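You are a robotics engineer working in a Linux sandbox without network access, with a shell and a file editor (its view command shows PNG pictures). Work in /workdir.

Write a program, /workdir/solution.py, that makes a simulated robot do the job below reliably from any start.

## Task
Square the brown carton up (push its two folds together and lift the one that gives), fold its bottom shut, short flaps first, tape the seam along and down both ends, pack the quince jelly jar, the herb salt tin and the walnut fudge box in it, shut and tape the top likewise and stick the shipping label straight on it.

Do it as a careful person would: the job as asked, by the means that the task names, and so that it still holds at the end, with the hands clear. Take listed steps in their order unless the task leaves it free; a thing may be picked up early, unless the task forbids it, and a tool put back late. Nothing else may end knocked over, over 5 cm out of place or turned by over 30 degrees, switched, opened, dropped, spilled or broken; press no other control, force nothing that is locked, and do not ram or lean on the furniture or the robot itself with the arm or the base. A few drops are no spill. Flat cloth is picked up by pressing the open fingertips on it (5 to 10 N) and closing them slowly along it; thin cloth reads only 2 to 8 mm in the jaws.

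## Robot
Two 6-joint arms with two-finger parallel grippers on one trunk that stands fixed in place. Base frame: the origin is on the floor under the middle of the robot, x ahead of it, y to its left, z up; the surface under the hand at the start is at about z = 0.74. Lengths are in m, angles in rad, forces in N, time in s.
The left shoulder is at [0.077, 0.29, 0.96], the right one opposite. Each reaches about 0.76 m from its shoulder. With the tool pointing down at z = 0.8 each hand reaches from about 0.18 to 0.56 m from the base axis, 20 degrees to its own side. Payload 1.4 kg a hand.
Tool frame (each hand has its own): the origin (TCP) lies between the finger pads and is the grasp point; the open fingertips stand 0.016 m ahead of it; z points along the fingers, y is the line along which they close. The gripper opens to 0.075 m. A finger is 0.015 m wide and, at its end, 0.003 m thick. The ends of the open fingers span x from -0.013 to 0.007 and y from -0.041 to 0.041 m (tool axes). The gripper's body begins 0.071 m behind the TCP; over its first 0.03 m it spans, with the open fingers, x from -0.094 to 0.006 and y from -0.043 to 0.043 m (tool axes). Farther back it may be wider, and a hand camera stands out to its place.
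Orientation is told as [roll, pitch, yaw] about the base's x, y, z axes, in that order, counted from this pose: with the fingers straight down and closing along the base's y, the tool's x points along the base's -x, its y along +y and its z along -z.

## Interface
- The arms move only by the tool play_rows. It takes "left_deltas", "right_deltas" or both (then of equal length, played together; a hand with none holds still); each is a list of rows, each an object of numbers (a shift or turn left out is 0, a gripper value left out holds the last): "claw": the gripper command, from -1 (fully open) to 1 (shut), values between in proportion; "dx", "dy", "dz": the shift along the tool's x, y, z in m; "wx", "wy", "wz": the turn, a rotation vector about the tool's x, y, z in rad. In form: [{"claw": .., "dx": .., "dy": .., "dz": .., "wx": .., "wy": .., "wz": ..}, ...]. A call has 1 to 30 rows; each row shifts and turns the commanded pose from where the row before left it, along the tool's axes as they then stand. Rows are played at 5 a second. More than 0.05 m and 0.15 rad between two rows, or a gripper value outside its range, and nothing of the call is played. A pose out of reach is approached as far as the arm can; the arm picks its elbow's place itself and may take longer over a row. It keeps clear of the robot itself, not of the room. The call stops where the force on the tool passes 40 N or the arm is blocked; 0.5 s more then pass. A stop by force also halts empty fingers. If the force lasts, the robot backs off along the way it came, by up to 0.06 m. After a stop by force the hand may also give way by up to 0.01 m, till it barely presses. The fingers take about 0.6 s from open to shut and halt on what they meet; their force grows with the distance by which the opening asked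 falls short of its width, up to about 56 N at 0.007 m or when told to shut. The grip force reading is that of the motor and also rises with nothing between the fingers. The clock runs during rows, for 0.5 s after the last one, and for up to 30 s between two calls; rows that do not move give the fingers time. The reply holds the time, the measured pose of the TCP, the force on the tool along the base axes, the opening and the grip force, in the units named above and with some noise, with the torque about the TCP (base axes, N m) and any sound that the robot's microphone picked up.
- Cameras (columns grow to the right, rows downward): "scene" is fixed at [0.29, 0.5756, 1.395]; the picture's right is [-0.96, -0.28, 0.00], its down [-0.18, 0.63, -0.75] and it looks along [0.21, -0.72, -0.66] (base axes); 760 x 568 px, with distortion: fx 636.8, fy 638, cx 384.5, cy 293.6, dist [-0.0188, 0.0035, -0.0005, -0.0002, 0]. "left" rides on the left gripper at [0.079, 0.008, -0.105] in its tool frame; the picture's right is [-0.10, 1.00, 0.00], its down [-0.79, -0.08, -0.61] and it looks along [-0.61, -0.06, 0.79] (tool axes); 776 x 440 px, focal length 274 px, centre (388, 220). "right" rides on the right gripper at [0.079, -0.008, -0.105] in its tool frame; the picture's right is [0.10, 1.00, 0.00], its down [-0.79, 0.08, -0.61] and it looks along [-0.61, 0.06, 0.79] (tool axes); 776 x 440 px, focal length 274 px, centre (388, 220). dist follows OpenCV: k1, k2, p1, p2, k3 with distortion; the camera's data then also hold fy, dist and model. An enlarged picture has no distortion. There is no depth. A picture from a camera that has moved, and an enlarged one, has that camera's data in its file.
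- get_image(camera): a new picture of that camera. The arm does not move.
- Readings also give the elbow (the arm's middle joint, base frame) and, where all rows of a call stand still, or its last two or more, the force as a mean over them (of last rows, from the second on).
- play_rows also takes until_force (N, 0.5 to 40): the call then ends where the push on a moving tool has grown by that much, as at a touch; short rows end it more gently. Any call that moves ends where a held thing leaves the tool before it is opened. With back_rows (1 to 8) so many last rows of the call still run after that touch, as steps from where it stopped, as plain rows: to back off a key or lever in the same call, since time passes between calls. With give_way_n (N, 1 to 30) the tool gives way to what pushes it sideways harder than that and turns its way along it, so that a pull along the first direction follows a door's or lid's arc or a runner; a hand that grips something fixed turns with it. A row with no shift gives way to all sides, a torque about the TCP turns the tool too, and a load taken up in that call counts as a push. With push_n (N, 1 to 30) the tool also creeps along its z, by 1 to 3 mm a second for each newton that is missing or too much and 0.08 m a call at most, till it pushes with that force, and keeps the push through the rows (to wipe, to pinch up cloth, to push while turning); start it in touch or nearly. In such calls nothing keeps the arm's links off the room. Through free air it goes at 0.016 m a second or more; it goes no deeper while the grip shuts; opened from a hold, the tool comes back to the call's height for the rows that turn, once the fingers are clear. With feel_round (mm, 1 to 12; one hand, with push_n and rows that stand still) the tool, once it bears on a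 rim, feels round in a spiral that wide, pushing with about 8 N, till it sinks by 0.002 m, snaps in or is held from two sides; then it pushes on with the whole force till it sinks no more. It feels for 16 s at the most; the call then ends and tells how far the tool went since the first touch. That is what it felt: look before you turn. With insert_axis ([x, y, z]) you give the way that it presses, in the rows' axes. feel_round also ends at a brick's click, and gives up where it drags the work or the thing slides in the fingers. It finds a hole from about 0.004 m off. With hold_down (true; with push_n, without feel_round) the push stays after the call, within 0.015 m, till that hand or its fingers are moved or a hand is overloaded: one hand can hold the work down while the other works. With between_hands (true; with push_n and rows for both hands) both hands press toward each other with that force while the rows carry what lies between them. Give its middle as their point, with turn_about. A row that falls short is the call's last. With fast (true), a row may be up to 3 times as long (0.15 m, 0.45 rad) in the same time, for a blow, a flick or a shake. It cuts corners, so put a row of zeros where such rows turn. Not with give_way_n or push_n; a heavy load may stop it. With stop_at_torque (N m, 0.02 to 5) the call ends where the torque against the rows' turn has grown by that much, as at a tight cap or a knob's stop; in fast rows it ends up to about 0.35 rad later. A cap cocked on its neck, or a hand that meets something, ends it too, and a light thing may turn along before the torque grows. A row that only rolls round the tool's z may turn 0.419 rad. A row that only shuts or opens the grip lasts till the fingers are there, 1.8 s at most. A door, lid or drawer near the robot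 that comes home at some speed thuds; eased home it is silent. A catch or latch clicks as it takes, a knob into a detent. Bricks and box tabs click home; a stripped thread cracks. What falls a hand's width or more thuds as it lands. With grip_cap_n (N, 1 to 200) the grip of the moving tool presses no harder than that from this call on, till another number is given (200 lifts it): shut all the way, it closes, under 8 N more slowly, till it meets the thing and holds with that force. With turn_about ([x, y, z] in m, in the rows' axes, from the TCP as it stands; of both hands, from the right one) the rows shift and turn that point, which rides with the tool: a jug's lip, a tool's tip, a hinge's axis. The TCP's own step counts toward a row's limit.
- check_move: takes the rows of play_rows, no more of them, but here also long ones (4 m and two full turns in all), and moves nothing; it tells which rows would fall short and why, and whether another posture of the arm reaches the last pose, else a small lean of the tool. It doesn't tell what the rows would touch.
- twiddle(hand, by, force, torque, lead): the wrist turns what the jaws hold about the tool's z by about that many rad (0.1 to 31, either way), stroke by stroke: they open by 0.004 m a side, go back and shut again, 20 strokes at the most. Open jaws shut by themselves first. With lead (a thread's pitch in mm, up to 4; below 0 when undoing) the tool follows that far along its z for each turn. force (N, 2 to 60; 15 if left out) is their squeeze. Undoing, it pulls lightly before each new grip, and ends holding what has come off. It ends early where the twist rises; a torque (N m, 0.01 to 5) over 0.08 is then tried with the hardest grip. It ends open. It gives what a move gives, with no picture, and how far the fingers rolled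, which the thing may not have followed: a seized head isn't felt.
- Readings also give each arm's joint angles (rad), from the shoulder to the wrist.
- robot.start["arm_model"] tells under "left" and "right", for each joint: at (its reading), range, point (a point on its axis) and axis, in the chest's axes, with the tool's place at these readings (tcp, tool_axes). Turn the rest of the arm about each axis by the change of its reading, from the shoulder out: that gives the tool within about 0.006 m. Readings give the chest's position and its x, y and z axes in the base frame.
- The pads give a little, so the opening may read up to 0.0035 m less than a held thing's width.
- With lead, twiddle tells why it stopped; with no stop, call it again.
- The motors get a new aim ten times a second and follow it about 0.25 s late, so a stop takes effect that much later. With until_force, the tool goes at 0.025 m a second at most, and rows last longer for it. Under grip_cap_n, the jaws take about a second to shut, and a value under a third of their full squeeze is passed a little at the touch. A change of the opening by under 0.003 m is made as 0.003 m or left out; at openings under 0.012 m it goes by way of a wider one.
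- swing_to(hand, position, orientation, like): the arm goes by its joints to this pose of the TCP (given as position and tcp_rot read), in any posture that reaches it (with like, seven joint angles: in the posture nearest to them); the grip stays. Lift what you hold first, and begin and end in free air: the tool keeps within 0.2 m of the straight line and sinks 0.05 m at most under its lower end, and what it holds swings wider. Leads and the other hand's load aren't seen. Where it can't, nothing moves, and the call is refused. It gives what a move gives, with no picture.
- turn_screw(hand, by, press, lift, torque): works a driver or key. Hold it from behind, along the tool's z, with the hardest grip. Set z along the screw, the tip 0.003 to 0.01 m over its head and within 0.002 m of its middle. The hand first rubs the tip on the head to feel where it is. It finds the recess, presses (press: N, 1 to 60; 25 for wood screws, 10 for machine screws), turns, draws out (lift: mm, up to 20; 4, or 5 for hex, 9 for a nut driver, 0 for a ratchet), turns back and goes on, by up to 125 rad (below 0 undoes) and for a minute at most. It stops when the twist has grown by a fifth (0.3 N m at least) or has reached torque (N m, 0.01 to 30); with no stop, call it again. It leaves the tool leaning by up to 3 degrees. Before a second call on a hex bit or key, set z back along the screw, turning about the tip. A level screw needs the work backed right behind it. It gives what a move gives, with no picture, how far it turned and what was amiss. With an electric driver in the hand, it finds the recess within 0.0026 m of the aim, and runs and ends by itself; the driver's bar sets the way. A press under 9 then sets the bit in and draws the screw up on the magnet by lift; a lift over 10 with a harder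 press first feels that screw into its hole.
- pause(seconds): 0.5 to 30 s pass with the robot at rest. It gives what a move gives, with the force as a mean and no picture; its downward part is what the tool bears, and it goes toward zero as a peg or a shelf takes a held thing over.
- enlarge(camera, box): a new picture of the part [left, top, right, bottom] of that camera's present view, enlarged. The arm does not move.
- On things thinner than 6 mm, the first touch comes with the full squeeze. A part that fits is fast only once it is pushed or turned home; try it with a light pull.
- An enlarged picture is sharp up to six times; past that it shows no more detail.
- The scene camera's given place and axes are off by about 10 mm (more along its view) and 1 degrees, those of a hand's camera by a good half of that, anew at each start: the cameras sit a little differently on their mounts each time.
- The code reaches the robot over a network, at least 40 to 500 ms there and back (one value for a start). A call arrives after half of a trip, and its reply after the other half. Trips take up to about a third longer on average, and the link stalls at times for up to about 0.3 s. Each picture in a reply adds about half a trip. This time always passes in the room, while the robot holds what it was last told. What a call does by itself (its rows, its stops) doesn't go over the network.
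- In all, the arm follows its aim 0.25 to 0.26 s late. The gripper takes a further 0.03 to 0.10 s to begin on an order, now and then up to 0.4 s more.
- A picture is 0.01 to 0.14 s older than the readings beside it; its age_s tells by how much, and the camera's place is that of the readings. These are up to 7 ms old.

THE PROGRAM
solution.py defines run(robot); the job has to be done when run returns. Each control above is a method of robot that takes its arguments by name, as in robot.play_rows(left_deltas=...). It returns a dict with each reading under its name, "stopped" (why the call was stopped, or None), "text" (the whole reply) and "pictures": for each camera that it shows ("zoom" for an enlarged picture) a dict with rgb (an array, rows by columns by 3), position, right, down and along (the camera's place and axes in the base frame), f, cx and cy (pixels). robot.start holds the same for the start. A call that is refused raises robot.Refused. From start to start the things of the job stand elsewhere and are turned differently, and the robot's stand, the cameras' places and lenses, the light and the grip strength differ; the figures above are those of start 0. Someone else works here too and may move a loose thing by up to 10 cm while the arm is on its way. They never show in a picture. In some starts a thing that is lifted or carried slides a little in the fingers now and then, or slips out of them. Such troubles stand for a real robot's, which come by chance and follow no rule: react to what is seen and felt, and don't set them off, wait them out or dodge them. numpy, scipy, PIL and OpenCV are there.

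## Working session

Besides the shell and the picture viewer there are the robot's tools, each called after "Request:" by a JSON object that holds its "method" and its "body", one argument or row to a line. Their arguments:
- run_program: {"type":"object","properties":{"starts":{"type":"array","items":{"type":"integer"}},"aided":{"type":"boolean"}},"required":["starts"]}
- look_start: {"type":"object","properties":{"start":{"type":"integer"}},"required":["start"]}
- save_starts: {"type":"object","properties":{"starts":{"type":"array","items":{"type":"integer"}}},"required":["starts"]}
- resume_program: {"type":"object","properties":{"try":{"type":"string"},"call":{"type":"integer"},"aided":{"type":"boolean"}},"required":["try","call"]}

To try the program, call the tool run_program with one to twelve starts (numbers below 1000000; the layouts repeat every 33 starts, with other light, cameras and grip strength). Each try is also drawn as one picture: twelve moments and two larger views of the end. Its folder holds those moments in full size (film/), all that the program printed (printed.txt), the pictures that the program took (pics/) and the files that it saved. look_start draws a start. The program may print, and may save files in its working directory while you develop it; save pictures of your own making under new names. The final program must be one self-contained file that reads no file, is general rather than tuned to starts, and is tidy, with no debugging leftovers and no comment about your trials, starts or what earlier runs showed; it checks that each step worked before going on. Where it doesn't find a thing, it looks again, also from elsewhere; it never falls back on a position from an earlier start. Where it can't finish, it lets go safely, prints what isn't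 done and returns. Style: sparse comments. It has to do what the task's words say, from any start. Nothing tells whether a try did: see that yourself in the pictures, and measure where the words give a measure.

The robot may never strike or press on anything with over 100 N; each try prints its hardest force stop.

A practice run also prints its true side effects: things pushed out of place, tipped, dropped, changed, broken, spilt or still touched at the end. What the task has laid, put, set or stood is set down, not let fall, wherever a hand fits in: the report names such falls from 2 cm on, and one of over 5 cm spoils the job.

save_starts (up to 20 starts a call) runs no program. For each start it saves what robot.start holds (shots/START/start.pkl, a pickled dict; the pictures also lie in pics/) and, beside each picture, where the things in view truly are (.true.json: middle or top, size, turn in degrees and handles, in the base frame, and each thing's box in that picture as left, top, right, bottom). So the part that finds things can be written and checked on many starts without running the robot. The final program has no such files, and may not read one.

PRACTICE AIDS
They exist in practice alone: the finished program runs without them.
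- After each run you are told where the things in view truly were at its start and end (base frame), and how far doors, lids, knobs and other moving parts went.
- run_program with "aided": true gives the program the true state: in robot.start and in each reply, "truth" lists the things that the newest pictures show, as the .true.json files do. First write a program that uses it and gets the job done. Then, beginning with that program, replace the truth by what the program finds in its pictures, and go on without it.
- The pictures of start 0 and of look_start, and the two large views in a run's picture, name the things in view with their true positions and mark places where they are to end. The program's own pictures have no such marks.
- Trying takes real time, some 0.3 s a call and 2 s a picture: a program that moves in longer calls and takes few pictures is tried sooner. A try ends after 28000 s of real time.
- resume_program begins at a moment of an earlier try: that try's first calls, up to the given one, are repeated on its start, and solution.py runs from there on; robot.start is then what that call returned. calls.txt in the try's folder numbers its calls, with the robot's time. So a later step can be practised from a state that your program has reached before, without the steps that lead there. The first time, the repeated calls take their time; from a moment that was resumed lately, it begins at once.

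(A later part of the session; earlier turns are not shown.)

```bash
cd /workdir; cat src/h_carton.py
```

```text
# ---------------------------------------------------------------- squaring up and moving the carton

SPOT = {False: (0.439, -0.176, rad(135)), True: (0.485, -0.203, rad(133))}
SQUARED, TURNED = (0.42, -0.156, rad(124)), (0.425, -0.18, rad(112))
PAD = np.array([.003, -OPEN / 2, .011])
EDGE = EY * (CREASE['front'] + FLAP)
SPLAY = rad(-18)


def beyond_tips(width):
    points = hand_points(width)
    return points[points[:, 2] < -0.012]


def touch_options(point, R, *turns):
    options, cost = variants(R, *turns)
    return pose(options, -options @ point), cost


def on_fold(angle, out=0.0, up=0.0):
    """Where a pad lies on the right wall, next to the fold that gives, in the carton's frame."""
    lean = rad(np.interp(angle, [50, 100], [40, 22]))
    W = Carton(np.eye(4), rad(angle)).wall('right')[0]
    point = apply(W, [np.interp(angle, [15, 50], [.1415, .1285]), -.072, -CARD]) + [out, 0, up]
    return pose(axes([-np.sin(lean), 0, -np.cos(lean)], -EY), point)


def on_strip(y, z):
    return shift([.022, y, z])


@cache
def pin_options():
    """Ways to pin the lower flap with which the upper flaps swing past the hand, and their costs."""
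    pins, cost = touch_options(TIP, axes([.4, .7, -1], -EX), (EX, 4), ([0, .85, .53], 18), (EZ, 12))
    P = apply(shift([.025, -.124, .005]) @ pins, beyond_tips(0))
    flaps = [Carton(np.eye(4), rad(angle)).solids()[str(flap)] for angle in range(20, 104, 2) for flap in (BACK, SHORTS[1])]
    free = np.min([distance(flap, P) for flap in flaps], (0, 2)) > 0.0035
    return pins[free], cost[free]


def plan_opening(rig, C):
    """How the left hand pins the lower flap and the right one lifts the fold, and the merit of that."""
    solids, (pins, cost) = rig.solids(without=rig.movable), pin_options()
    strip, push = C @ on_strip(-.117, .004), C[:3, :3] @ [0, 2, -8]
    stages = [(strip, solids, push), (C @ on_strip(-.145, .03), solids)]
    k, merit = rig['left'].best_of(pins, stages, beyond_tips(0), cost)
    if merit < 0.1:
        return None, None, merit
    solids.update(rig['left'].solids(strip @ pins[k], 0, push))
    pads, cost = touch_options(PAD, np.eye(3), (EY, 55), (EZ, 14), (EX, 7))
    stages = [(C @ on_fold(*p), solids) for p in ((2, .01, .035), (2, .014), (18,), (50,), (48, .02, .04), (103,))]
    j, other = rig['right'].best_of(pads, stages, beyond_tips(OPEN), cost)
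    return pins[k], pads[j], min(merit, other)


def plan_slide(rig, C, D):
    """The two hands' poses against the flat carton's folds, in its frame, and their merit."""
    holds, merit = {}, 1
    for hand, x in (('left', -.111), ('right', .256)):
        options, cost = touch_options(TIP, axes([-SIDE[hand] * .25, 0, -1], -EY), (EY, 10), (EX, 45), (EZ, 20))
        stages = [(T @ shift([x + SIDE[hand] * .008, 0, up]), rig.solids(None, rig.movable, flat=Carton(T, FLAT).solids()))
                  for T, up in ((C, .04), (C, 0), (D, 0))]
        k, own = rig[hand].best_of(options, stages, beyond_tips(0), cost, 0.015)
        holds[hand], merit = shift([x, 0, .002]) @ options[k], min(merit, own)
    return holds, merit


def flat_goal(rig):
    """The nearest place for the flat carton at which it can be opened and stood up."""
    C = rig.carton.frame
    x, y, turn = grid(np.arange(-2, 5) * .025, np.arange(-4, 2) * .03, rad([-30, -20, -10, 0, 10, 20]))
    costs = np.hypot(np.hypot(x, y), turn * 0.25) * 3
    rim = shell([-.11, -.127, .005], [.255, .127, .005], .03)
    best = (-9, None)
    for k in np.argsort(costs):
        D = shift([x[k], y[k], 0]) @ C @ shift(EX * .07) @ pose(rz(turn[k])) @ shift(-EX * .07)
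        worth = 0.6 if costs[k] else 1
        if best[0] >= min(worth - costs[k], 0.35):
            break
        if costs[k] and (rig.on_table(apply(D, [[.022, -.14, 0], [.26, -.072, 0]])).min() < 0.005 or
                         rig.room(apply(D, rim), rig.movable).min() < 0.02):
            continue
        merit = plan_opening(rig, D)[2]
        if merit > max(0.1, best[0] + costs[k]):
            merit = min(merit, plan_standing(rig, Carton(D, rad(45)))[0], plan_slide(rig, C, D)[1] if costs[k] else 1)
        if merit > 0.1:
            best = max(best, (min(merit, worth) - costs[k], D), key=lambda pair: pair[0])
    need(best[1] is not None, 'the flat carton lies out of reach')
    return best[1]


def slide_flat(rig, D):
    C = rig.carton.frame
    holds, merit = plan_slide(rig, C, D)
    need(merit > 0.1, 'the flat carton cannot be slid')

    def both(T, out=0.0, up=0.0):
        return {hand: T @ shift([SIDE[hand] * out, 0, up]) @ holds[hand] for hand in HANDS}

    def squeeze(T, force, down):
        return {hand: T[:3, :3] @ [-SIDE[hand] * force, 0, -down] for hand in HANDS}

    rig.travel(**both(C, .01, .04), jaws=dict.fromkeys(HANDS, 0))
    C = rig.confirm(0.015).frame
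    rig.settle(*HANDS)
    rig.expect(*(Carton(D, angle) for angle in sorted({FLAT, rig.carton.angle})))
    rig.move(**both(C, .01), step=.015, pushes=squeeze(C, 0, 1.5))
    for hand in HANDS:
        holds[hand] = raised(holds[hand], rig[hand].now()[2, 3] - rig[hand].aim[2, 3])
    rig.move(**both(C), step=.005, pushes=squeeze(C, 3.5, 1.5))
    rig.press(**squeeze(C, 3.5, .7))  # pressed down harder, the fingertips would jam on the table
    rig.debug('squeezed')
    rig.move(**both(D), step=.01, turn=.03, pushes=squeeze(D, 3.5, .7))
    rig.debug('slid')
    rig.move(**both(D, .01), step=.01, pushes=squeeze(D, 0, 0))
    rig.move(**both(D, .01, .05))
    rig.review()


def pin_flap(rig, c, pin):
    """Sets the left fingertips on the strip of the lower flap that the upper one leaves bare."""
    C, ajar = c.frame, c.angle > rad(5)
    y, too_far, lowest = -.1225 if ajar else -.127, 0.0, 0.0035
    for _ in range(8):
        rig.move(left=C @ on_strip(y - .008, .02) @ pin, pushes={'left': 0 * EZ}, step=.015)
        rig.move(left=[C @ on_strip(y - .001, .011) @ pin, C @ on_strip(y, .004) @ pin], step=.005)
        rig.press(left=C[:3, :3] @ [0, 1, -3])
        T = rig['left'].now()
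        miss = 0 if ajar else short_of_flap(rig.view('left'), C, apply(T, FINGER_ENDS.mean(0))) - 0.0034
        rig.debug(f'pin {y:.4f} {miss:.4f}')
        height = apply(inv(C) @ T, TIP)[2]
        lowest = min(lowest, height)
        if height > lowest + 0.0055:  # on top of the upper flap
            too_far, y = y, y - np.clip(-0.7 * miss, 0.002, 0.01)
        elif abs(miss) < 0.002 or (miss < 0.0042 and too_far - y < 0.0026):
            rig.press(left=C[:3, :3] @ [0, 3, -8])
            return
        else:
            y = min(y + np.clip(0.7 * miss, -0.008, 0.008), too_far - 0.002 if miss < 0.0042 else 0)
    raise Failed('the lower flap cannot be pinned')


def open_up(rig):
    """Pins the lower flap, pushes the right fold toward the left one and lifts it till the walls give."""
    c, first = rig.carton, np.degrees(rig.carton.angle)
    pin, pad, merit = plan_opening(rig, c.frame)
    need(merit > 0.1, 'the flat carton lies out of reach')
    rig['right'].point = PAD
    rig.travel(left=c.frame @ on_strip(-.145, .035) @ pin, right=c.frame @ on_fold(first, .01, .035) @ pad,
               jaws={'left': 0, 'right': OPEN})
    C = rig.confirm(0.015).frame
    pin_flap(rig, rig.carton, pin)
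    pinned_at = rig['left'].now()

    def fold(places, step, push=(0, 0, 0)):
        rig.move(right=[C @ on_fold(*np.atleast_1d(place)) @ pad for place in places], step=step, turn=.1,
                 pushes={'right': C[:3, :3] @ push})

    rig.expect(*(Carton(C, angle) for angle in (rad(45), FLAT, rad(10), rad(25))))
    fold([(first, .016, .015)], .01)
    rig.settle('right')
    fold([(first, .014)], .01, (0, 0, -2.5 * (first < 5)))
    fold([(first, .002)], .005, (-3.5, -.7, -2))
    rig.debug('touch')
    angle = first
    for last in [stop for stop in (18, 36, 58, 103) if stop > first + 5]:
        fold(np.arange(angle + 1, last + 1), *((.008, (-4, -.8, 1)) if angle == first else (.02, (-1.5, -.7, 0))))
        rig.debug(f"{last} {gap(rig['left'].now(), pinned_at)[0]:.4f} {gap(rig['right'].now(), rig['right'].aim)[0]:.4f}")
        angle = last
        held = gap(rig['left'].now(), pinned_at)[0] < 0.011 and gap(rig['right'].now(), rig['right'].aim)[0] < 0.024
        if not held:
            break
    rest = 48 if held and angle > 90 else first
    fold([*((t, .004) for t in np.linspace(angle * 0.92, rest, 7)), (rest, .025, .01), (rest, .025, .05)], .025)
    rig.debug('eased')
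    rig.press(left=0 * EZ)
    rig.move(left=C @ on_strip(-.155, .04) @ pin)
    rig.debug('unpinned')
    rig['right'].point = TIP
    rig.believe(rig.outcomes[0])
    rig.travel(left=REST['left'])
    rig.review()


def slanted(slant, side):
    """The tool's axes with the jaws astride a flap, coming in over its free edge at a slant."""
    z = np.c_[np.sin(rad(slant)), -np.cos(rad(slant)), 0 * slant]
    y = side[:, None] * EZ
    return np.stack([np.cross(y, z), y, z], -1)


def pinches(slants, places, depth):
    """Ways to take a flap by its faces, in the flap's frame, with the slant and the place of each."""
    slant, place, side = grid(slants, places, (-1, 1))
    tips = np.c_[place, 0 * place + FLAP - depth, 0 * place]
    holds = pose(slanted(slant, side), tips) @ shift(-TIP)
    card = apply(inv(holds), shell([-.1, 0, 0], [.1, FLAP, 0], .01))
    free = np.min([distance(solid, card) for solid in palm_solids(np.eye(4), -.066)], (0, 2)) > 0.006
    return holds[free], slant[free], place[free]


def pinched(rig, *hands):
    need(min(rig[hand].width for hand in hands) > 0.0008, 'a flap is not between the fingers')


def tilted(E, degrees):
    """The carton's frame when it is tilted about the far edge of its lowest flap, which lies at E."""
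    return E @ pose(rx(-rad(degrees))) @ shift(-EDGE)


def astride(F, degrees, aside):
    """A flap's frame, tipped outward about its free edge and shifted to its outer side."""
    return F @ shift(EY * FLAP) @ pose(rx(-rad(degrees))) @ shift([0, -FLAP, -aside])


def rising(c, lift, askew):
    """The states of the half-open carton on its way from lying to standing at the work spot."""
    goal = standing(*np.add(SPOT[False], [0, 0, rad(askew)]), c.angle)
    first, last = c.frame @ shift(EDGE), goal.frame @ shift(EDGE) @ pose(rx(np.pi / 2))
    way = [(0, 34, 0, .5), (.05, 38, .6, 1), (.25, 45, 1, 1), (.5, 52, 1, 1), (.75, 62, 1, 1), (1, 72, .5, 1),
           (1, 78, 0, .5), (1, 90, 0, .1)]
    return [c.but(tilted(raised(between(first, last, t), up * lift), tilt), flaps={BACK: SPLAY * hanging})
            for t, tilt, up, hanging in way]


def before_flap(c, pitch):
    return shift(EZ * .015 - c.frame[:3, 1] * .035) @ astride(c.flap(*BACK), pitch, .022)


def plan_standing(rig, c, askews=(0,)):
    """The merit of the right hand's best hold on the upper long flap, that hold, its pitch, and the carton's way."""
    holds, slant, place = pinches(range(-56, 57, 8), (-.06, -.03, 0, .03, .06), 0.035)
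    around, best = rig.solids(without=rig.movable), (-9, None, None, None)
    for askew, lift, pitch in zip(*grid(askews, (.03, .06, .09), (40, 52))):
        way, extra = rising(c, lift, askew), lift + 0.005 * (pitch + askew) - 0.23
        stages = [(T, {**around, **s.solids([BACK])})
                  for T, s in ((before_flap(c, pitch), c), *((s.flap(*BACK), s) for s in way))]
        k, merit = rig['right'].best_of(holds, stages, hand_points(.02), abs(place) * 2 + abs(slant) * .002)
        merit = min(merit, rig.room(np.vstack([s.points() for s in way]), rig.movable).min() / 0.025)
        best = max(best, (merit - extra, holds[k], pitch, way), key=lambda plan: plan[0])
        if merit > 0.7:
            break
    return best


def stand_up(rig):
    """The right hand takes the half-open carton by its upper long flap and stands it bottom up."""
    c = rig.carton
    merit, H, pitch, way = plan_standing(rig, c, (0, 20, 40))
    need(merit > -0.1, 'the right hand finds no way to stand the carton up')
    A = astride(c.flap(*BACK), pitch, .022) @ H
    rig.travel(right=before_flap(c, pitch) @ H, jaws={'right': OPEN})
    rig.confirm()
    rig.expect(way[-1], c)
    rig.move(right=A, step=.015)
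    skews = np.linspace(pitch, 0, 7)
    widths = 0.035 * np.sin(rad(skews)) + 0.004
    path = [astride(c.but(tilted(c.frame @ shift(EDGE), .7 * (pitch - skew))).flap(*BACK, -rad(.3 * (pitch - skew))),
                    skew, (width - 0.004) / 2) @ H for skew, width in zip(skews, widths)]
    rig.play({'right': [between(A, path[0], .5), path[0], path[0], *path, path[-1], path[-1]]},
             {'right': [widths[0] + .004] * 3 + [*widths[1:-1], 0]})
    pinched(rig, 'right')
    poses = [s.flap(*BACK) @ H for s in way]
    for part in (poses[1:6], poses[6:]):
        rig.move(right=part, step=.022)
    rig.settle('right', tries=1)
    rig.debug('stood')
    rig.grip('right', [.01, .03, .05], 5)
    rig.debug('let go')
    rig.move(right=raised(poses[-1], 0.012) @ shift(-EZ * 0.06))
    rig.review()


def square_up(rig, most=152):
    """Both hands take a long flap and push the two sharp folds together, past square, so that it stays square."""
    c, flaps = rig.carton, {'right': BACK, 'left': FRONT}
    holds, slant, place = pinches(range(-48, 49, 8), (-.06, -.03, 0, .03, .06), 0.035)

    def sheared(angle, up=0.006):
        s = standing(*SQUARED, rad(angle))
        return s.but(raised(s.frame, up), flaps=dict.fromkeys(flaps.values(), SPLAY))

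    states = [c.but(raised(c.frame, 0.006), flaps=dict.fromkeys(flaps.values(), SPLAY)), sheared(95), sheared(most)]
    H = {}
    for hand, flap in flaps.items():
        stages = []
        for s, out in ((states[0], .04), *((s, 0) for s in states)):
            other = rig['right'].solids(s.flap(*BACK) @ H['right'], .02) if H else {}
            stages.append((s.flap(*flap) @ shift(EY * out), {**rig.solids(carton=s.solids([flap])), **other}))
        H[hand] = holds[rig[hand].select('square the carton', holds, stages, hand_points(.02),
                                         abs(place) * 2 + abs(slant) * .002)]

    def both(states):
        return {hand: [s.flap(*flap) @ H[hand] for s in states] for hand, flap in flaps.items()}

    A = {hand: astride(c.flap(*flap), np.degrees(c.flaps.get(flap, 0) - SPLAY), 0) @ H[hand]
         for hand, flap in flaps.items()}
    rig.travel(**{hand: T @ shift(-EZ * .055) for hand, T in A.items()}, jaws=dict.fromkeys(HANDS, .06))
    rig.confirm(0.012)
    rig.expect(standing(*SQUARED, rad(88)).folded(-6, -6))
    rig.move(**A, step=.02)
    rig.together(both([states[0].but(c.frame)]), jaws=dict.fromkeys(HANDS, 0))
    rig.press(2, left=0 * EZ)
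    pinched(rig, *HANDS)
    rig.together(both([states[0], *map(sheared, np.linspace(np.degrees(c.angle) + 10, most, 11))]), .02)
    rig.call('pause', seconds=4)
    rig.debug('sheared')
    rig.together(both([*map(sheared, np.linspace(most, 88, 6)), sheared(88, 0)]), .02)
    rig.play({hand: [rig[hand].aim] * 3 for hand in HANDS}, dict.fromkeys(HANDS, .05))
    rig.move(**{hand: raised(rig[hand].aim, .012) @ shift(-EZ * .075) for hand in HANDS})
    rig.review()


def off_corner(normals):
    """A cost for each way, in the tool's axes, to press on a wall: only a pad's corner both grips and lets it swing."""
    x, _, z = normals.T
    return 0.3 * np.abs(np.arccos(z) - rad(55)) + 4 * np.maximum(0, np.maximum(x - .75, z - .72))


def turn_over(rig):
    """Two fingertips lift the carton by its ends and roll it toward its heavy, shut side."""
    c, lid = rig.carton, rig.carton.lid()
    first = lid[2, 2] > 0.5
    pivot = apply(lid, [0, 0, -.079])
    start, end = planar(*pivot[:2], heading(lid[:3, 0]), pivot[2]), planar(*TURNED, .821)
    way = [(0, pivot[2], 0, 0), (.15, .875, 10, 10), (.5, .9, 36, 36), (1, .89, 65, 65), (1, end[2, 3], 65, 90)]
    frames = [between(start, end, t) for t, *_ in way]
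    frames = [raised(P, z - P[2, 3]) for P, (_, z, *_) in zip(frames, way)]
    H = {}
    for hand in HANDS:
        inward = EX * SIDE[hand]
        F = shift(-inward * (LONG / 2 + CARD))
        stages = [(start @ shift(-inward * .02) @ F, rig.solids())]
        for P, (*_, turn, roll) in zip(frames, way):
            T = P @ pose(rx(rad(turn))) @ F
            body = c.but(P @ pose(rx(rad(roll))) @ inv(start) @ c.frame).solids()
            stages.append((T, rig.solids(carton=body), P[:3, :3] @ inward * 7))
        H[hand] = F @ rig[hand].choose('turn the carton over', stages, lambda R: off_corner(inward @ R))

    def both(P, turn, out=0.0):
        return {hand: P @ pose(rx(rad(turn)), -EX * SIDE[hand] * out) @ H[hand] for hand in HANDS}

    def squeeze(P, force, up=0.0):
        return {hand: P[:3, 0] * SIDE[hand] * force + EZ * up for hand in HANDS}

    rig.travel(**both(start, 0, .02), jaws=dict.fromkeys(HANDS, 0))
    rig.confirm()
    on_side, shut = (c.but(end @ pose(rx(rad(roll))) @ inv(start) @ c.frame) for roll in (90 * first, 0))
    rig.expect(standing(*TURNED, upright=True), on_side.resting(), shut.resting())
    rig.move(**both(start, 0, .004), step=.01)
    rig.settle(*HANDS)
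    rig.move(**both(start, 0), step=.005, pushes=squeeze(start, 7))
    for P, (*_, turn, roll) in zip(frames[1:], way[1:]):
        rig.together(both(P, turn), .015, .09, pushes=squeeze(P, 7, .6 * (roll < 90)))
        rig.debug(f'turn {roll}')
    rig.press(**squeeze(end, 0))
    rig.move(**both(end, 65, .03), step=.012)
    rig.things['carton'] = {**rig.outcomes[0].solids(), 'side': box(end, [-.11, -.11, -.1], [.11, .11, .075])}
    rig.travel(**REST)
    rig.review()


def turned_over(rig):
    """Whether the carton stands upright. Its outline is the same either way up, so the tape has to tell."""
    c = rig.carton
    if abs(c.frame[2, 1]) > 0.7:
        place = (*c.middle()[:2], heading(c.frame[:3, 0]), c.angle)
        bottom_up = standing(*place).folded(90, 90, 90)
        cover = tape_cover(rig.views, bottom_up.lid(), np.arange(-.08, .081, .01))
        if np.isfinite(cover) and c.upright() == (cover > 0.5):
            rig.believe(bottom_up if cover > 0.5 else standing(*place, True))
    return rig.carton.upright()


def at_spot(c, spot, within=0.014, degrees=4.5):
    x, y, yaw = spot
    return np.linalg.norm(c.middle()[:2] - [x, y]) < within and abs(wrap(heading(c.frame[:3, 0]) - yaw)) < rad(degrees)


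def lead(rig, flaps, way):
    """A hand takes one of these upright flaps from above, and by it leads the carton through the given states."""
    c, plans = rig.carton, []
    holds, slant, place = pinches(range(-80, 81, 8), (-.07, -.04, -.02, 0, .02, .04, .07), .03)
    cost = abs(slant) * .003 + abs(place) * 3
    for hand, flap in (('right', BACK), ('right', FRONT), ('left', FRONT), ('left', BACK)):
        if flap in flaps:
            stages = [(raised(s.flap(*flap), up), rig.solids(carton=s.solids([flap])))
                      for s, up in ((c, .045), *((s, 0) for s in (c, *way)), (way[-1], .045))]
            k, merit = rig[hand].best_of(holds, stages, hand_points(.04), cost)
            plans.append((min(merit, 0.4), hand, [s.flap(*flap) @ holds[k] for s in (c, *way)]))
    merit, hand, path = max(plans, key=lambda plan: plan[0])
    need(merit > 0.1, 'no hand finds a way to take the carton by a flap')
    rig.travel(**{other_of(hand): REST[other_of(hand)]})
    rig.travel(**{hand: raised(path[0], 0.045)}, jaws={hand: 0.05})
    rig.confirm(0.012)
    rig.expect(way[-1])
    rig.move(**{hand: path[0]}, step=0.02)
    rig.settle(hand)
    rig.grip(hand, [.03, .015, .005, 0], 5)
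    pinched(rig, hand)
    rig.move(**{hand: path[1:]}, step=0.015, turn=0.07)
    rig.settle(hand)
    rig.grip(hand, 0.04, 4)
    rig.move(**{hand: raised(path[-1], 0.045)})
    rig.review()


def shift_carton(rig, spot):
    c = rig.carton
    goal = standing(*spot, c.angle, c.upright()).frame
    lead(rig, (FRONT, BACK), [c.but(raised(between(c.frame, goal, t), 0.003 * (t < 1))) for t in (.2, .8, 1)])


def splay(rig, flap):
    """Bends a long flap outward, off the way of the short ones."""
    lead(rig, [flap], [rig.carton.but(flaps={flap: rad(angle)}) for angle in (-12, -24, -6)])
```

```bash
cd /workdir; cat src/c_rig.py; cat tmp/t64.py; cat tmp/t65.py; cat tmp/t62.py
```

```text
# ---------------------------------------------------------------- moving

FRICTION = np.array([.006, .005, .007, .01, .012, .012])
BEARING = np.array([1, 2.7, 2.2, 1, 1, 1])
PLAY = np.array([.003, .0025, .0015, .0015, .002, .002])
FLEX, HAND_WEIGHT, HAND_CENTRE = 0.1, 12.0, np.array([-.035, 0, -.1])


def timed(poses, step, turn):
    """Poses along a path, one a row, with a gentle start and end."""
    ends = np.r_[0, np.cumsum([max(d / step, a / turn, 1e-6) for d, a in map(gap, poses, poses[1:])])]
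    for n in range(1, 999):
        k = np.arange(n)
        speed = np.minimum(1, np.minimum((k + 1) / 2, (n - k) ** 1.5 / 8))
        if speed.sum() >= ends[-1] or (n >= 3 and ends[-1] < 0.3):
            break
    places = np.interp(np.cumsum(speed) / speed.sum() * ends[-1], ends, np.arange(len(ends)))
    pieces = np.minimum(places.astype(int), len(poses) - 2)
    return [between(poses[i], poses[i + 1], t - i) for i, t in zip(pieces, places)]


class Arm(Limb):
    """One arm: turns wanted true poses and pushes into rows, allowing for offsets, friction and give."""

    def __init__(self, hand, reading):
        super().__init__(hand)
        self.point, self.mount, self.lag = TIP, np.eye(4), np.zeros(6)
        self.note(reading)
        self.carry()
        self.jaws = self.width
        self.lens = inv(self.read) @ camera_pose(reading['pictures'][hand])
        self.sync()

    def note(self, reading):
        roll, pitch, yaw = reading[self.hand + '_tcp_rot']
        self.read = pose(rz(yaw) @ ry(pitch) @ rx(roll) @ DOWN, reading[self.hand + '_position'])
        self.width = reading[self.hand + '_width']

    def sync(self):
        self.trim, self.push = np.zeros(6), np.zeros(3)
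        self.command, self.aim, self.doubt = self.read, self.now(), 1.0

    def state(self):
        return self.command, self.aim, self.lag, self.trim, self.push

    def restore(self, state):
        self.command, self.aim, self.lag, self.trim, self.push = state

    def realign(self):
        """After a free move, corrects the running sum of the rows by where the arm has come to rest."""
        if not self.weight:
            q = ik(self.hand, self.read)[0]
            self.command, self.doubt = between(self.command, fk(self.hand, q + self.drag(q)), self.doubt), 0.3

    def carry(self, points=(), weight=0.0, centre=TIP, held=None):
        """Notes a load: its shape and weight, and in held its name and the tool's pose on it."""
        self.load, self.weight, self.centre, self.held = np.reshape(points, (-1, 3)), weight, centre, held
        self.held_width = self.width

    def lost_load(self):
        return self.held is not None and self.width < self.held_width - 0.012

    def points(self):
        return np.vstack([hand_points(self.jaws), self.load])

    def give(self, q, push):
        """How far the motors yield to the push and the load."""
        return leaning(self.hand, q, push, self.point) + leaning(self.hand, q, EZ * self.weight, self.centre) - 2 * q

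    def own(self, q):
        return leaning(self.hand, q, EZ * HAND_WEIGHT, HAND_CENTRE) - q

    def slack(self, q, push):
        """How far the motors stand from the links."""
        return FLEX * (self.give(q, push) + self.own(q)) + self.lag * PLAY - self.offsets

    def drag(self, q):
        """How far friction and weight keep the motors from their command."""
        own = self.own(q)
        return self.lag * (FRICTION + 0.11 * np.abs(own * BEARING + self.give(q, self.push))) + 0.06 * own

    def joints(self):
        q = ik(self.hand, self.read)[0]
        return q - self.slack(q, self.push)

    def now(self):
        return self.tool(self.joints())

    def asked(self, T, push):
        """The angles to ask for, so that the tool stands at T and pushes so."""
        q = self.angles(T)
        return q + self.give(q, push) + self.slack(q, push)

    def row(self, T):
        q = self.angles(T)
        step = q - self.angles(self.aim)
        self.aim = T
        self.lag = np.clip(self.lag + step / 0.002, -1, 1)
        self.trim = self.trim * np.exp(-np.abs(step) / 0.05)
        D = inv(self.command) @ fk(self.hand, self.asked(T, self.push) + self.drag(q) + self.trim)
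        v = np.r_[D[:3, 3], logr(D[:3, :3])]
        v /= max(1, np.linalg.norm(v[:3]) / 0.0499, np.linalg.norm(v[3:]) / 0.1499)
        self.command = nudge(self.command, v)
        return dict(zip(('dx', 'dy', 'dz', 'wx', 'wy', 'wz'), map(float, v)))


class Rig:
    """Both arms, and the solids that they have to keep clear of."""

    def __init__(self, robot):
        self.robot = robot
        self.arms = {hand: Arm(hand, robot.start) for hand in HANDS}
        self.things, self.sounds = {}, []
        self.scene, self.scene_fix = robot.start['pictures']['scene'], np.eye(4)

    def __getitem__(self, hand):
        return self.arms[hand]

    def call(self, name, **arguments):
        reply = getattr(self.robot, name)(**arguments)
        if 'left_position' in reply:
            for arm in self.arms.values():
                arm.note(reply)
        self.sounds += re.findall(r'\b(?:rip|snap)\b', reply['text'])
        return reply

    def solids(self, hand=None, without=(), **more):
        """All known solids; with a hand, those of the other arm too."""
        solids = dict(FIXTURES)
        for thing, parts in {**self.things, **more}.items():
            if thing not in without:
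                solids.update({f'{thing} {name}': part for name, part in parts.items()})
        if hand:
            other = self[other_of(hand)]
            solids.update(arm_solids(other.hand, other.angles(other.aim), other.jaws, other.footing))
            solids.update(told(arm_solids(other.hand, ik(other.hand, other.command)[0], other.jaws)))
            if len(other.load):
                solids['load'] = box(other.aim, other.load.min(0), other.load.max(0))
        return solids

    def view(self, camera, around=None, margin=0.002):
        """A new picture. That of the scene is enlarged to the part that holds the given points."""
        if camera == 'scene':
            size = np.array(self.scene['rgb'].shape[1::-1])
            middle, half = size / 2, size / 2
            if around is not None:
                Y = apply(inv(self.scene_fix @ camera_pose(self.scene)), around)
                pixels = Y[:, :2] / Y[:, 2:] * self.scene['f'] + [self.scene['cx'], self.scene['cy']]
                half = half * np.clip((np.ptp(pixels, axis=0) / size).max(), 0.25, 1)
                middle = np.clip((pixels.min(0) + pixels.max(0)) / 2, half, size - half)
            corners = [int(v) for v in np.r_[middle - half, middle + half]]
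            data = self.call('enlarge', camera=camera, box=corners)['pictures']['zoom']
            T = self.scene_fix @ camera_pose(data)
        else:
            data, arm = self.call('get_image', camera=camera)['pictures'][camera], self[camera]
            arm.read = camera_pose(data) @ inv(arm.lens)
            T = arm.now() @ arm.mount @ arm.lens
        return View(camera, data, T, self.blockers(T[:3, 3], margin))

    def blockers(self, eye, margin=0.002):
        """The solids of the robot that may stand in a camera's way."""
        solids = []
        for hand, arm in self.arms.items():
            body = arm_solids(hand, arm.joints(), arm.width, arm.footing, np.linspace(.016, -.06, 12))
            solids += grown(body, margin).values()
            if len(arm.load):
                solids.append(box(arm.now(), arm.load.min(0), arm.load.max(0)))
        return [solid for solid in solids if distance(solid, eye) > 0.012]

    def play(self, paths, jaws=None, pushes=None, late=False, **options):
        """Follows a pose a row with each hand, while its push goes over to the one given."""
        count = max(map(len, paths.values()))
        pushes = {hand: push if np.ndim(push) == 2 else np.linspace(self[hand].push, push, count + 1)[1:]
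                  for hand, push in (pushes or {}).items()}
        for hand, path in paths.items():
            need(self[hand].solve(np.array(path))[1].min() > -0.02, f'the {hand} hand cannot reach')
        jaws = {hand: np.atleast_1d(widths) for hand, widths in (jaws or {}).items()}
        for hand, widths in jaws.items():
            self[hand].jaws = widths[-1]
        first = 0
        while first < count:
            rows, states = {hand + '_deltas': [] for hand in paths}, [{hand: self[hand].state() for hand in paths}]
            for i in range(first, min(count, first + 30)):
                for hand, path in paths.items():
                    arm = self[hand]
                    if hand in pushes:
                        arm.push = pushes[hand][min(i, len(pushes[hand]) - 1)]
                    row = arm.row(path[min(i, len(path) - 1)])
                    if hand in jaws and (not late or i >= len(path) - 4):
                        row['claw'] = float(np.clip(1 - 2 * jaws[hand][min(i, len(jaws[hand]) - 1)] / OPEN, -1, 1))
                    rows[hand + '_deltas'].append(row)
                states.append({hand: self[hand].state() for hand in paths})
            reply = self.call('play_rows', **rows, **options)
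            if reply['stopped']:
                first += self.stopped(reply['stopped'], states, jaws)
                count = max(count, first + 2)
            else:
                first += self.played(reply['text'], states)
            need(not any(arm.lost_load() for arm in self.arms.values()), 'a thing slipped out of the fingers')

    def played(self, text, states):
        """How many rows were played: one that falls short is the last, and it may only do so by a little."""
        shorts = re.findall(r'(\w+) hand out of reach.*?row (\d+).*?short by ([\d.]+) m and ([\d.]+) rad', text)
        row = min((int(found[1]) for found in shorts), default=len(states) - 1)
        for hand, state in states[row].items():
            self[hand].restore(state)
        for hand, _, *short in shorts:
            arm, before, short = self[hand], states[row - 1][hand][0], np.array(short, float)
            missed = short @ [1, .1] / (np.dot(gap(arm.command, before), [1, .1]) + 1e-9)
            arm.command = between(arm.command, before, min(1, missed))
            if (short > [0.025, 0.14]).any():
                arm.aim = arm.now()
                raise Failed(f'the {hand} hand fell short')
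        return row

    def stopped(self, reason, states, jaws):
        """The row to go on from, if all that stopped the call was that something touched by both fingers left them."""
        found = re.search(r'row (\d+) \((\w+) hand\): the held thing left', reason)
        if found and not any(self[hand].push.any() for hand in HANDS if hand not in states[0]):
            arm, row = self[found[2]], int(found[1])
            if not len(arm.load) and (arm.hand in jaws or arm.jaws > 0.001):
                for hand, state in states[row].items():
                    self[hand].restore((self[hand].read, *state[1:]))
                return row
        for arm in self.arms.values():
            arm.sync()
        raise Failed(f'the arm was stopped ({reason})')

    def move(self, step=0.035, turn=0.11, jaws=None, pushes=None, **goals):
        """Straight moves through the given pose or poses of each hand."""
        paths = {hand: timed([self[hand].aim, *np.reshape(goal, (-1, 4, 4))], step, turn)
                 for hand, goal in goals.items()}
        self.play(paths, jaws, pushes)

    def together(self, goals, step=0.015, turn=0.09, jaws=None, pushes=None):
        """Like move, with the fingertips of both hands passing their poses at the same times."""
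        ways = {hand: [T @ shift(TIP) for T in (self[hand].aim, *np.reshape(goal, (-1, 4, 4)))]
                for hand, goal in goals.items()}
        lengths = np.max([[max(d / step, a / turn) for d, a in map(gap, way, way[1:])] for way in ways.values()], 0)
        ends = np.r_[0, np.cumsum(lengths + 1e-6)]
        clock = [T[0, 3] for T in timed([np.eye(4), shift(EX * ends[-1])], 1, 1)]
        places = np.minimum(np.interp(clock, ends, np.arange(len(ends))), len(lengths) - 1e-9)
        self.play({hand: [between(way[int(t)], way[int(t) + 1], t % 1) @ shift(-TIP) for t in places]
                   for hand, way in ways.items()}, jaws, pushes)

    def press(self, rows=4, **pushes):
        self.play({hand: [self[hand].aim] * rows for hand in pushes}, pushes=pushes)

    def grip(self, hand, width, rows=1, **options):
        self.play({hand: [self[hand].aim] * rows}, {hand: width}, **options)

    def path_to(self, hand, goal, jaws, solids):
        arm = self[hand]
        q, margin = arm.solve(goal)
        need(margin > 0, f'the {hand} hand cannot reach')
        points = np.vstack([arm.points(), hand_points(jaws)[:2 * len(FINGER)]])
        corners = route(arm, arm.angles(arm.aim), q, points, solids)
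        need(corners, f'no free way for the {hand} hand')
        steps = [a + (b - a) * t for a, b in zip(corners, corners[1:]) for t in np.arange(12) / 12]
        return timed(list(arm.tool(np.array(steps + [q]))), 0.042, 0.13)

    def travel(self, jaws=None, without=(), **goals):
        """Takes the hands to their goals round all that is known, together where that is safe."""
        jaws = jaws or {}
        if len(goals) == 2:
            paths = {hand: self.path_to(hand, goal, jaws.get(hand, self[hand].jaws), self.solids(None, without))
                     for hand, goal in goals.items()}
            if self.apart(paths):
                self.sweep(paths, jaws)
                return
        for hand, goal in goals.items():
            path = self.path_to(hand, goal, jaws.get(hand, self[hand].jaws), self.solids(hand, without))
            self.sweep({hand: path}, jaws)

    def sweep(self, paths, jaws):
        self.play(paths, {hand: jaws[hand] for hand in paths if hand in jaws}, dict.fromkeys(paths, 0 * EZ), late=True)
        for hand, path in paths.items():
            if len(path) > 4 and gap(self[hand].now(), self[hand].aim)[0] < 0.03:
                self[hand].realign()

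    def apart(self, paths):
        arm = self['right']
        for i in range(max(map(len, paths.values()))):
            left, right = (paths[hand][min(i, len(paths[hand]) - 1)] for hand in HANDS)
            if arm.clearance(arm.angles(right)[None], arm.points(), self['left'].solids(left, OPEN))[0] < 0.025:
                return False
        return True

    def settle(self, *hands, tries=3, within=0.0022):
        """Takes out what friction has left of the way to the aim."""
        need(max(gap(self[h].now(), self[h].aim)[0] for h in hands) < 0.025, 'a hand is held up')
        for _ in range(tries):
            off = [h for h in hands if (np.array(gap(self[h].now(), self[h].aim)) > [within, 0.015]).any()]
            for arm in map(self.arms.get, off):
                miss = arm.angles(arm.aim) - arm.joints()
                onward = np.sign(miss) * arm.lag > 0.9
                large = np.abs(miss) > np.where(onward, 0.003, 0.004)
                arm.trim = np.where(large, np.where(onward, arm.trim + 0.65 * miss, -0.3 * miss), arm.trim)
                arm.lag = np.where(large, np.sign(miss), arm.lag)
            if off:
                self.play({hand: [self[hand].aim] * 2 for hand in off})


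def other_of(hand):
    return 'left' if hand == 'right' else 'right'
import sys,os,glob,re; os.environ['DRY']='1'; sys.path.insert(0,'/workdir/dev')
from lab import *
import __main__, lab
__main__.__dict__.update({k:v for k,v in lab.__dict__.items() if not k.startswith('__')})
from PIL import Image
views,F,lengths,t=pickle.load(open(sys.argv[1],'rb'))
along, across = np.meshgrid(lengths, (-.055, .055, -.008, .008))
P=apply(F, np.stack([along, across, 0 * along], -1))
for v in views:
    red=v.read(v.tinted((1,0,0),1),P); print(v.camera, (red[2:]-np.fmin(*red[:2])).round(2))
ims=[Image.fromarray(v.rgb) for v in views]; o=Image.new('RGB',(sum(i.width for i in ims),max(i.height for i in ims))); x=0
for i in ims: o.paste(i,(x,0)); x+=i.width
o.save('/workdir/tmp/m.png')
import sys,os,glob,re; os.environ['DRY']='1'; sys.path.insert(0,'/workdir/dev')
from lab import *
import __main__, lab
__main__.__dict__.update({k:v for k,v in lab.__dict__.items() if not k.startswith('__')})
# spread of card redness beside the tape, and of green-blue, in all stored checks
for f in sorted(glob.glob('/workdir/runs/09[0-7]*/tape_*.pkl')+glob.glob('/workdir/runs/089*/tape_*.pkl')):
    views,F,lengths,t=pickle.load(open(f,'rb'))
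    along, across = np.meshgrid(lengths, (-.055, .055, -.008, .008))
    P=apply(F, np.stack([along, across, 0 * along], -1)); out=[]
    for v in views:
        if unit(v.eye - F[:3, 3]) @ F[:3, 2] > 0.3:
            r=v.read(v.tinted((1,0,0),1),P)
            if np.isfinite(r[:2]).any(): out.append(f"{v.camera[0]} card {np.nanmin(r[:2]):.2f}..{np.nanmax(r[:2]):.2f} tape {np.nanmin(r[2:]):.2f}..{np.nanmax(r[2:]):.2f}")
    print(f[14:],*out,sep=' | ')
import sys,os,glob,re; os.environ['DRY']='1'; sys.path.insert(0,'/workdir/dev')
from lab import *
import __main__, lab
__main__.__dict__.update({k:v for k,v in lab.__dict__.items() if not k.startswith('__')})
def load(p):
    g=Lab.__new__(Lab); g.__dict__.update(pickle.load(open(p,'rb'))); return g
rig=load('/workdir/runs/097_start176/mark_s5.pkl'); rig.believe(standing(*SPOT[True],upright=True))
for k in ('jar','tin','label','sheet'): rig.things.pop(k)
def holds2(pitches,alongs,leans):
    yaw,pitch,along,lean=grid((0,180),pitches,alongs,leans)
    R=rz(rad(yaw))@rx(rad(lean))@ry(rad(pitch))@axes(-EZ,EX)
    return pose(R,rz(rad(yaw))@EX*along[:,None]+EZ*(.036-.018))@shift(-TIP)
sets={'now':holds_on('box',range(-45,36,10))[0],'along':holds2(range(-45,46,10),(-.025,0,.025),(0,)),'lean':holds2(range(-45,46,10),(-.025,0,.025),(-10,0,10))}
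for x,y in ((.269,.144),(.25,.1),(.25,.2),(.25,.0),(.23,.1),(.27,.05),(.28,.3)):
    print(x,y)
    for name,H in sets.items():
        out=[]
        for yaw in range(0,180,15):
            G=planar(x,y,rad(yaw)); out.append('%3d/%3d'%tuple(100*max(0,rig[h].best_of(H,over(rig,'box',G),hand_points(OPEN))[1]) for h in HANDS))
        print('  ',name.ljust(6),*out)
L=pickle.load(open('/workdir/dev/layouts.pkl','rb'))
print(sorted((round(l['box'][0,3],3),round(l['box'][1,3],2),round(deg(heading(l['box'][:3,0]))%180)) for l in (L.values() if isinstance(L,dict) else L))[:14])
```

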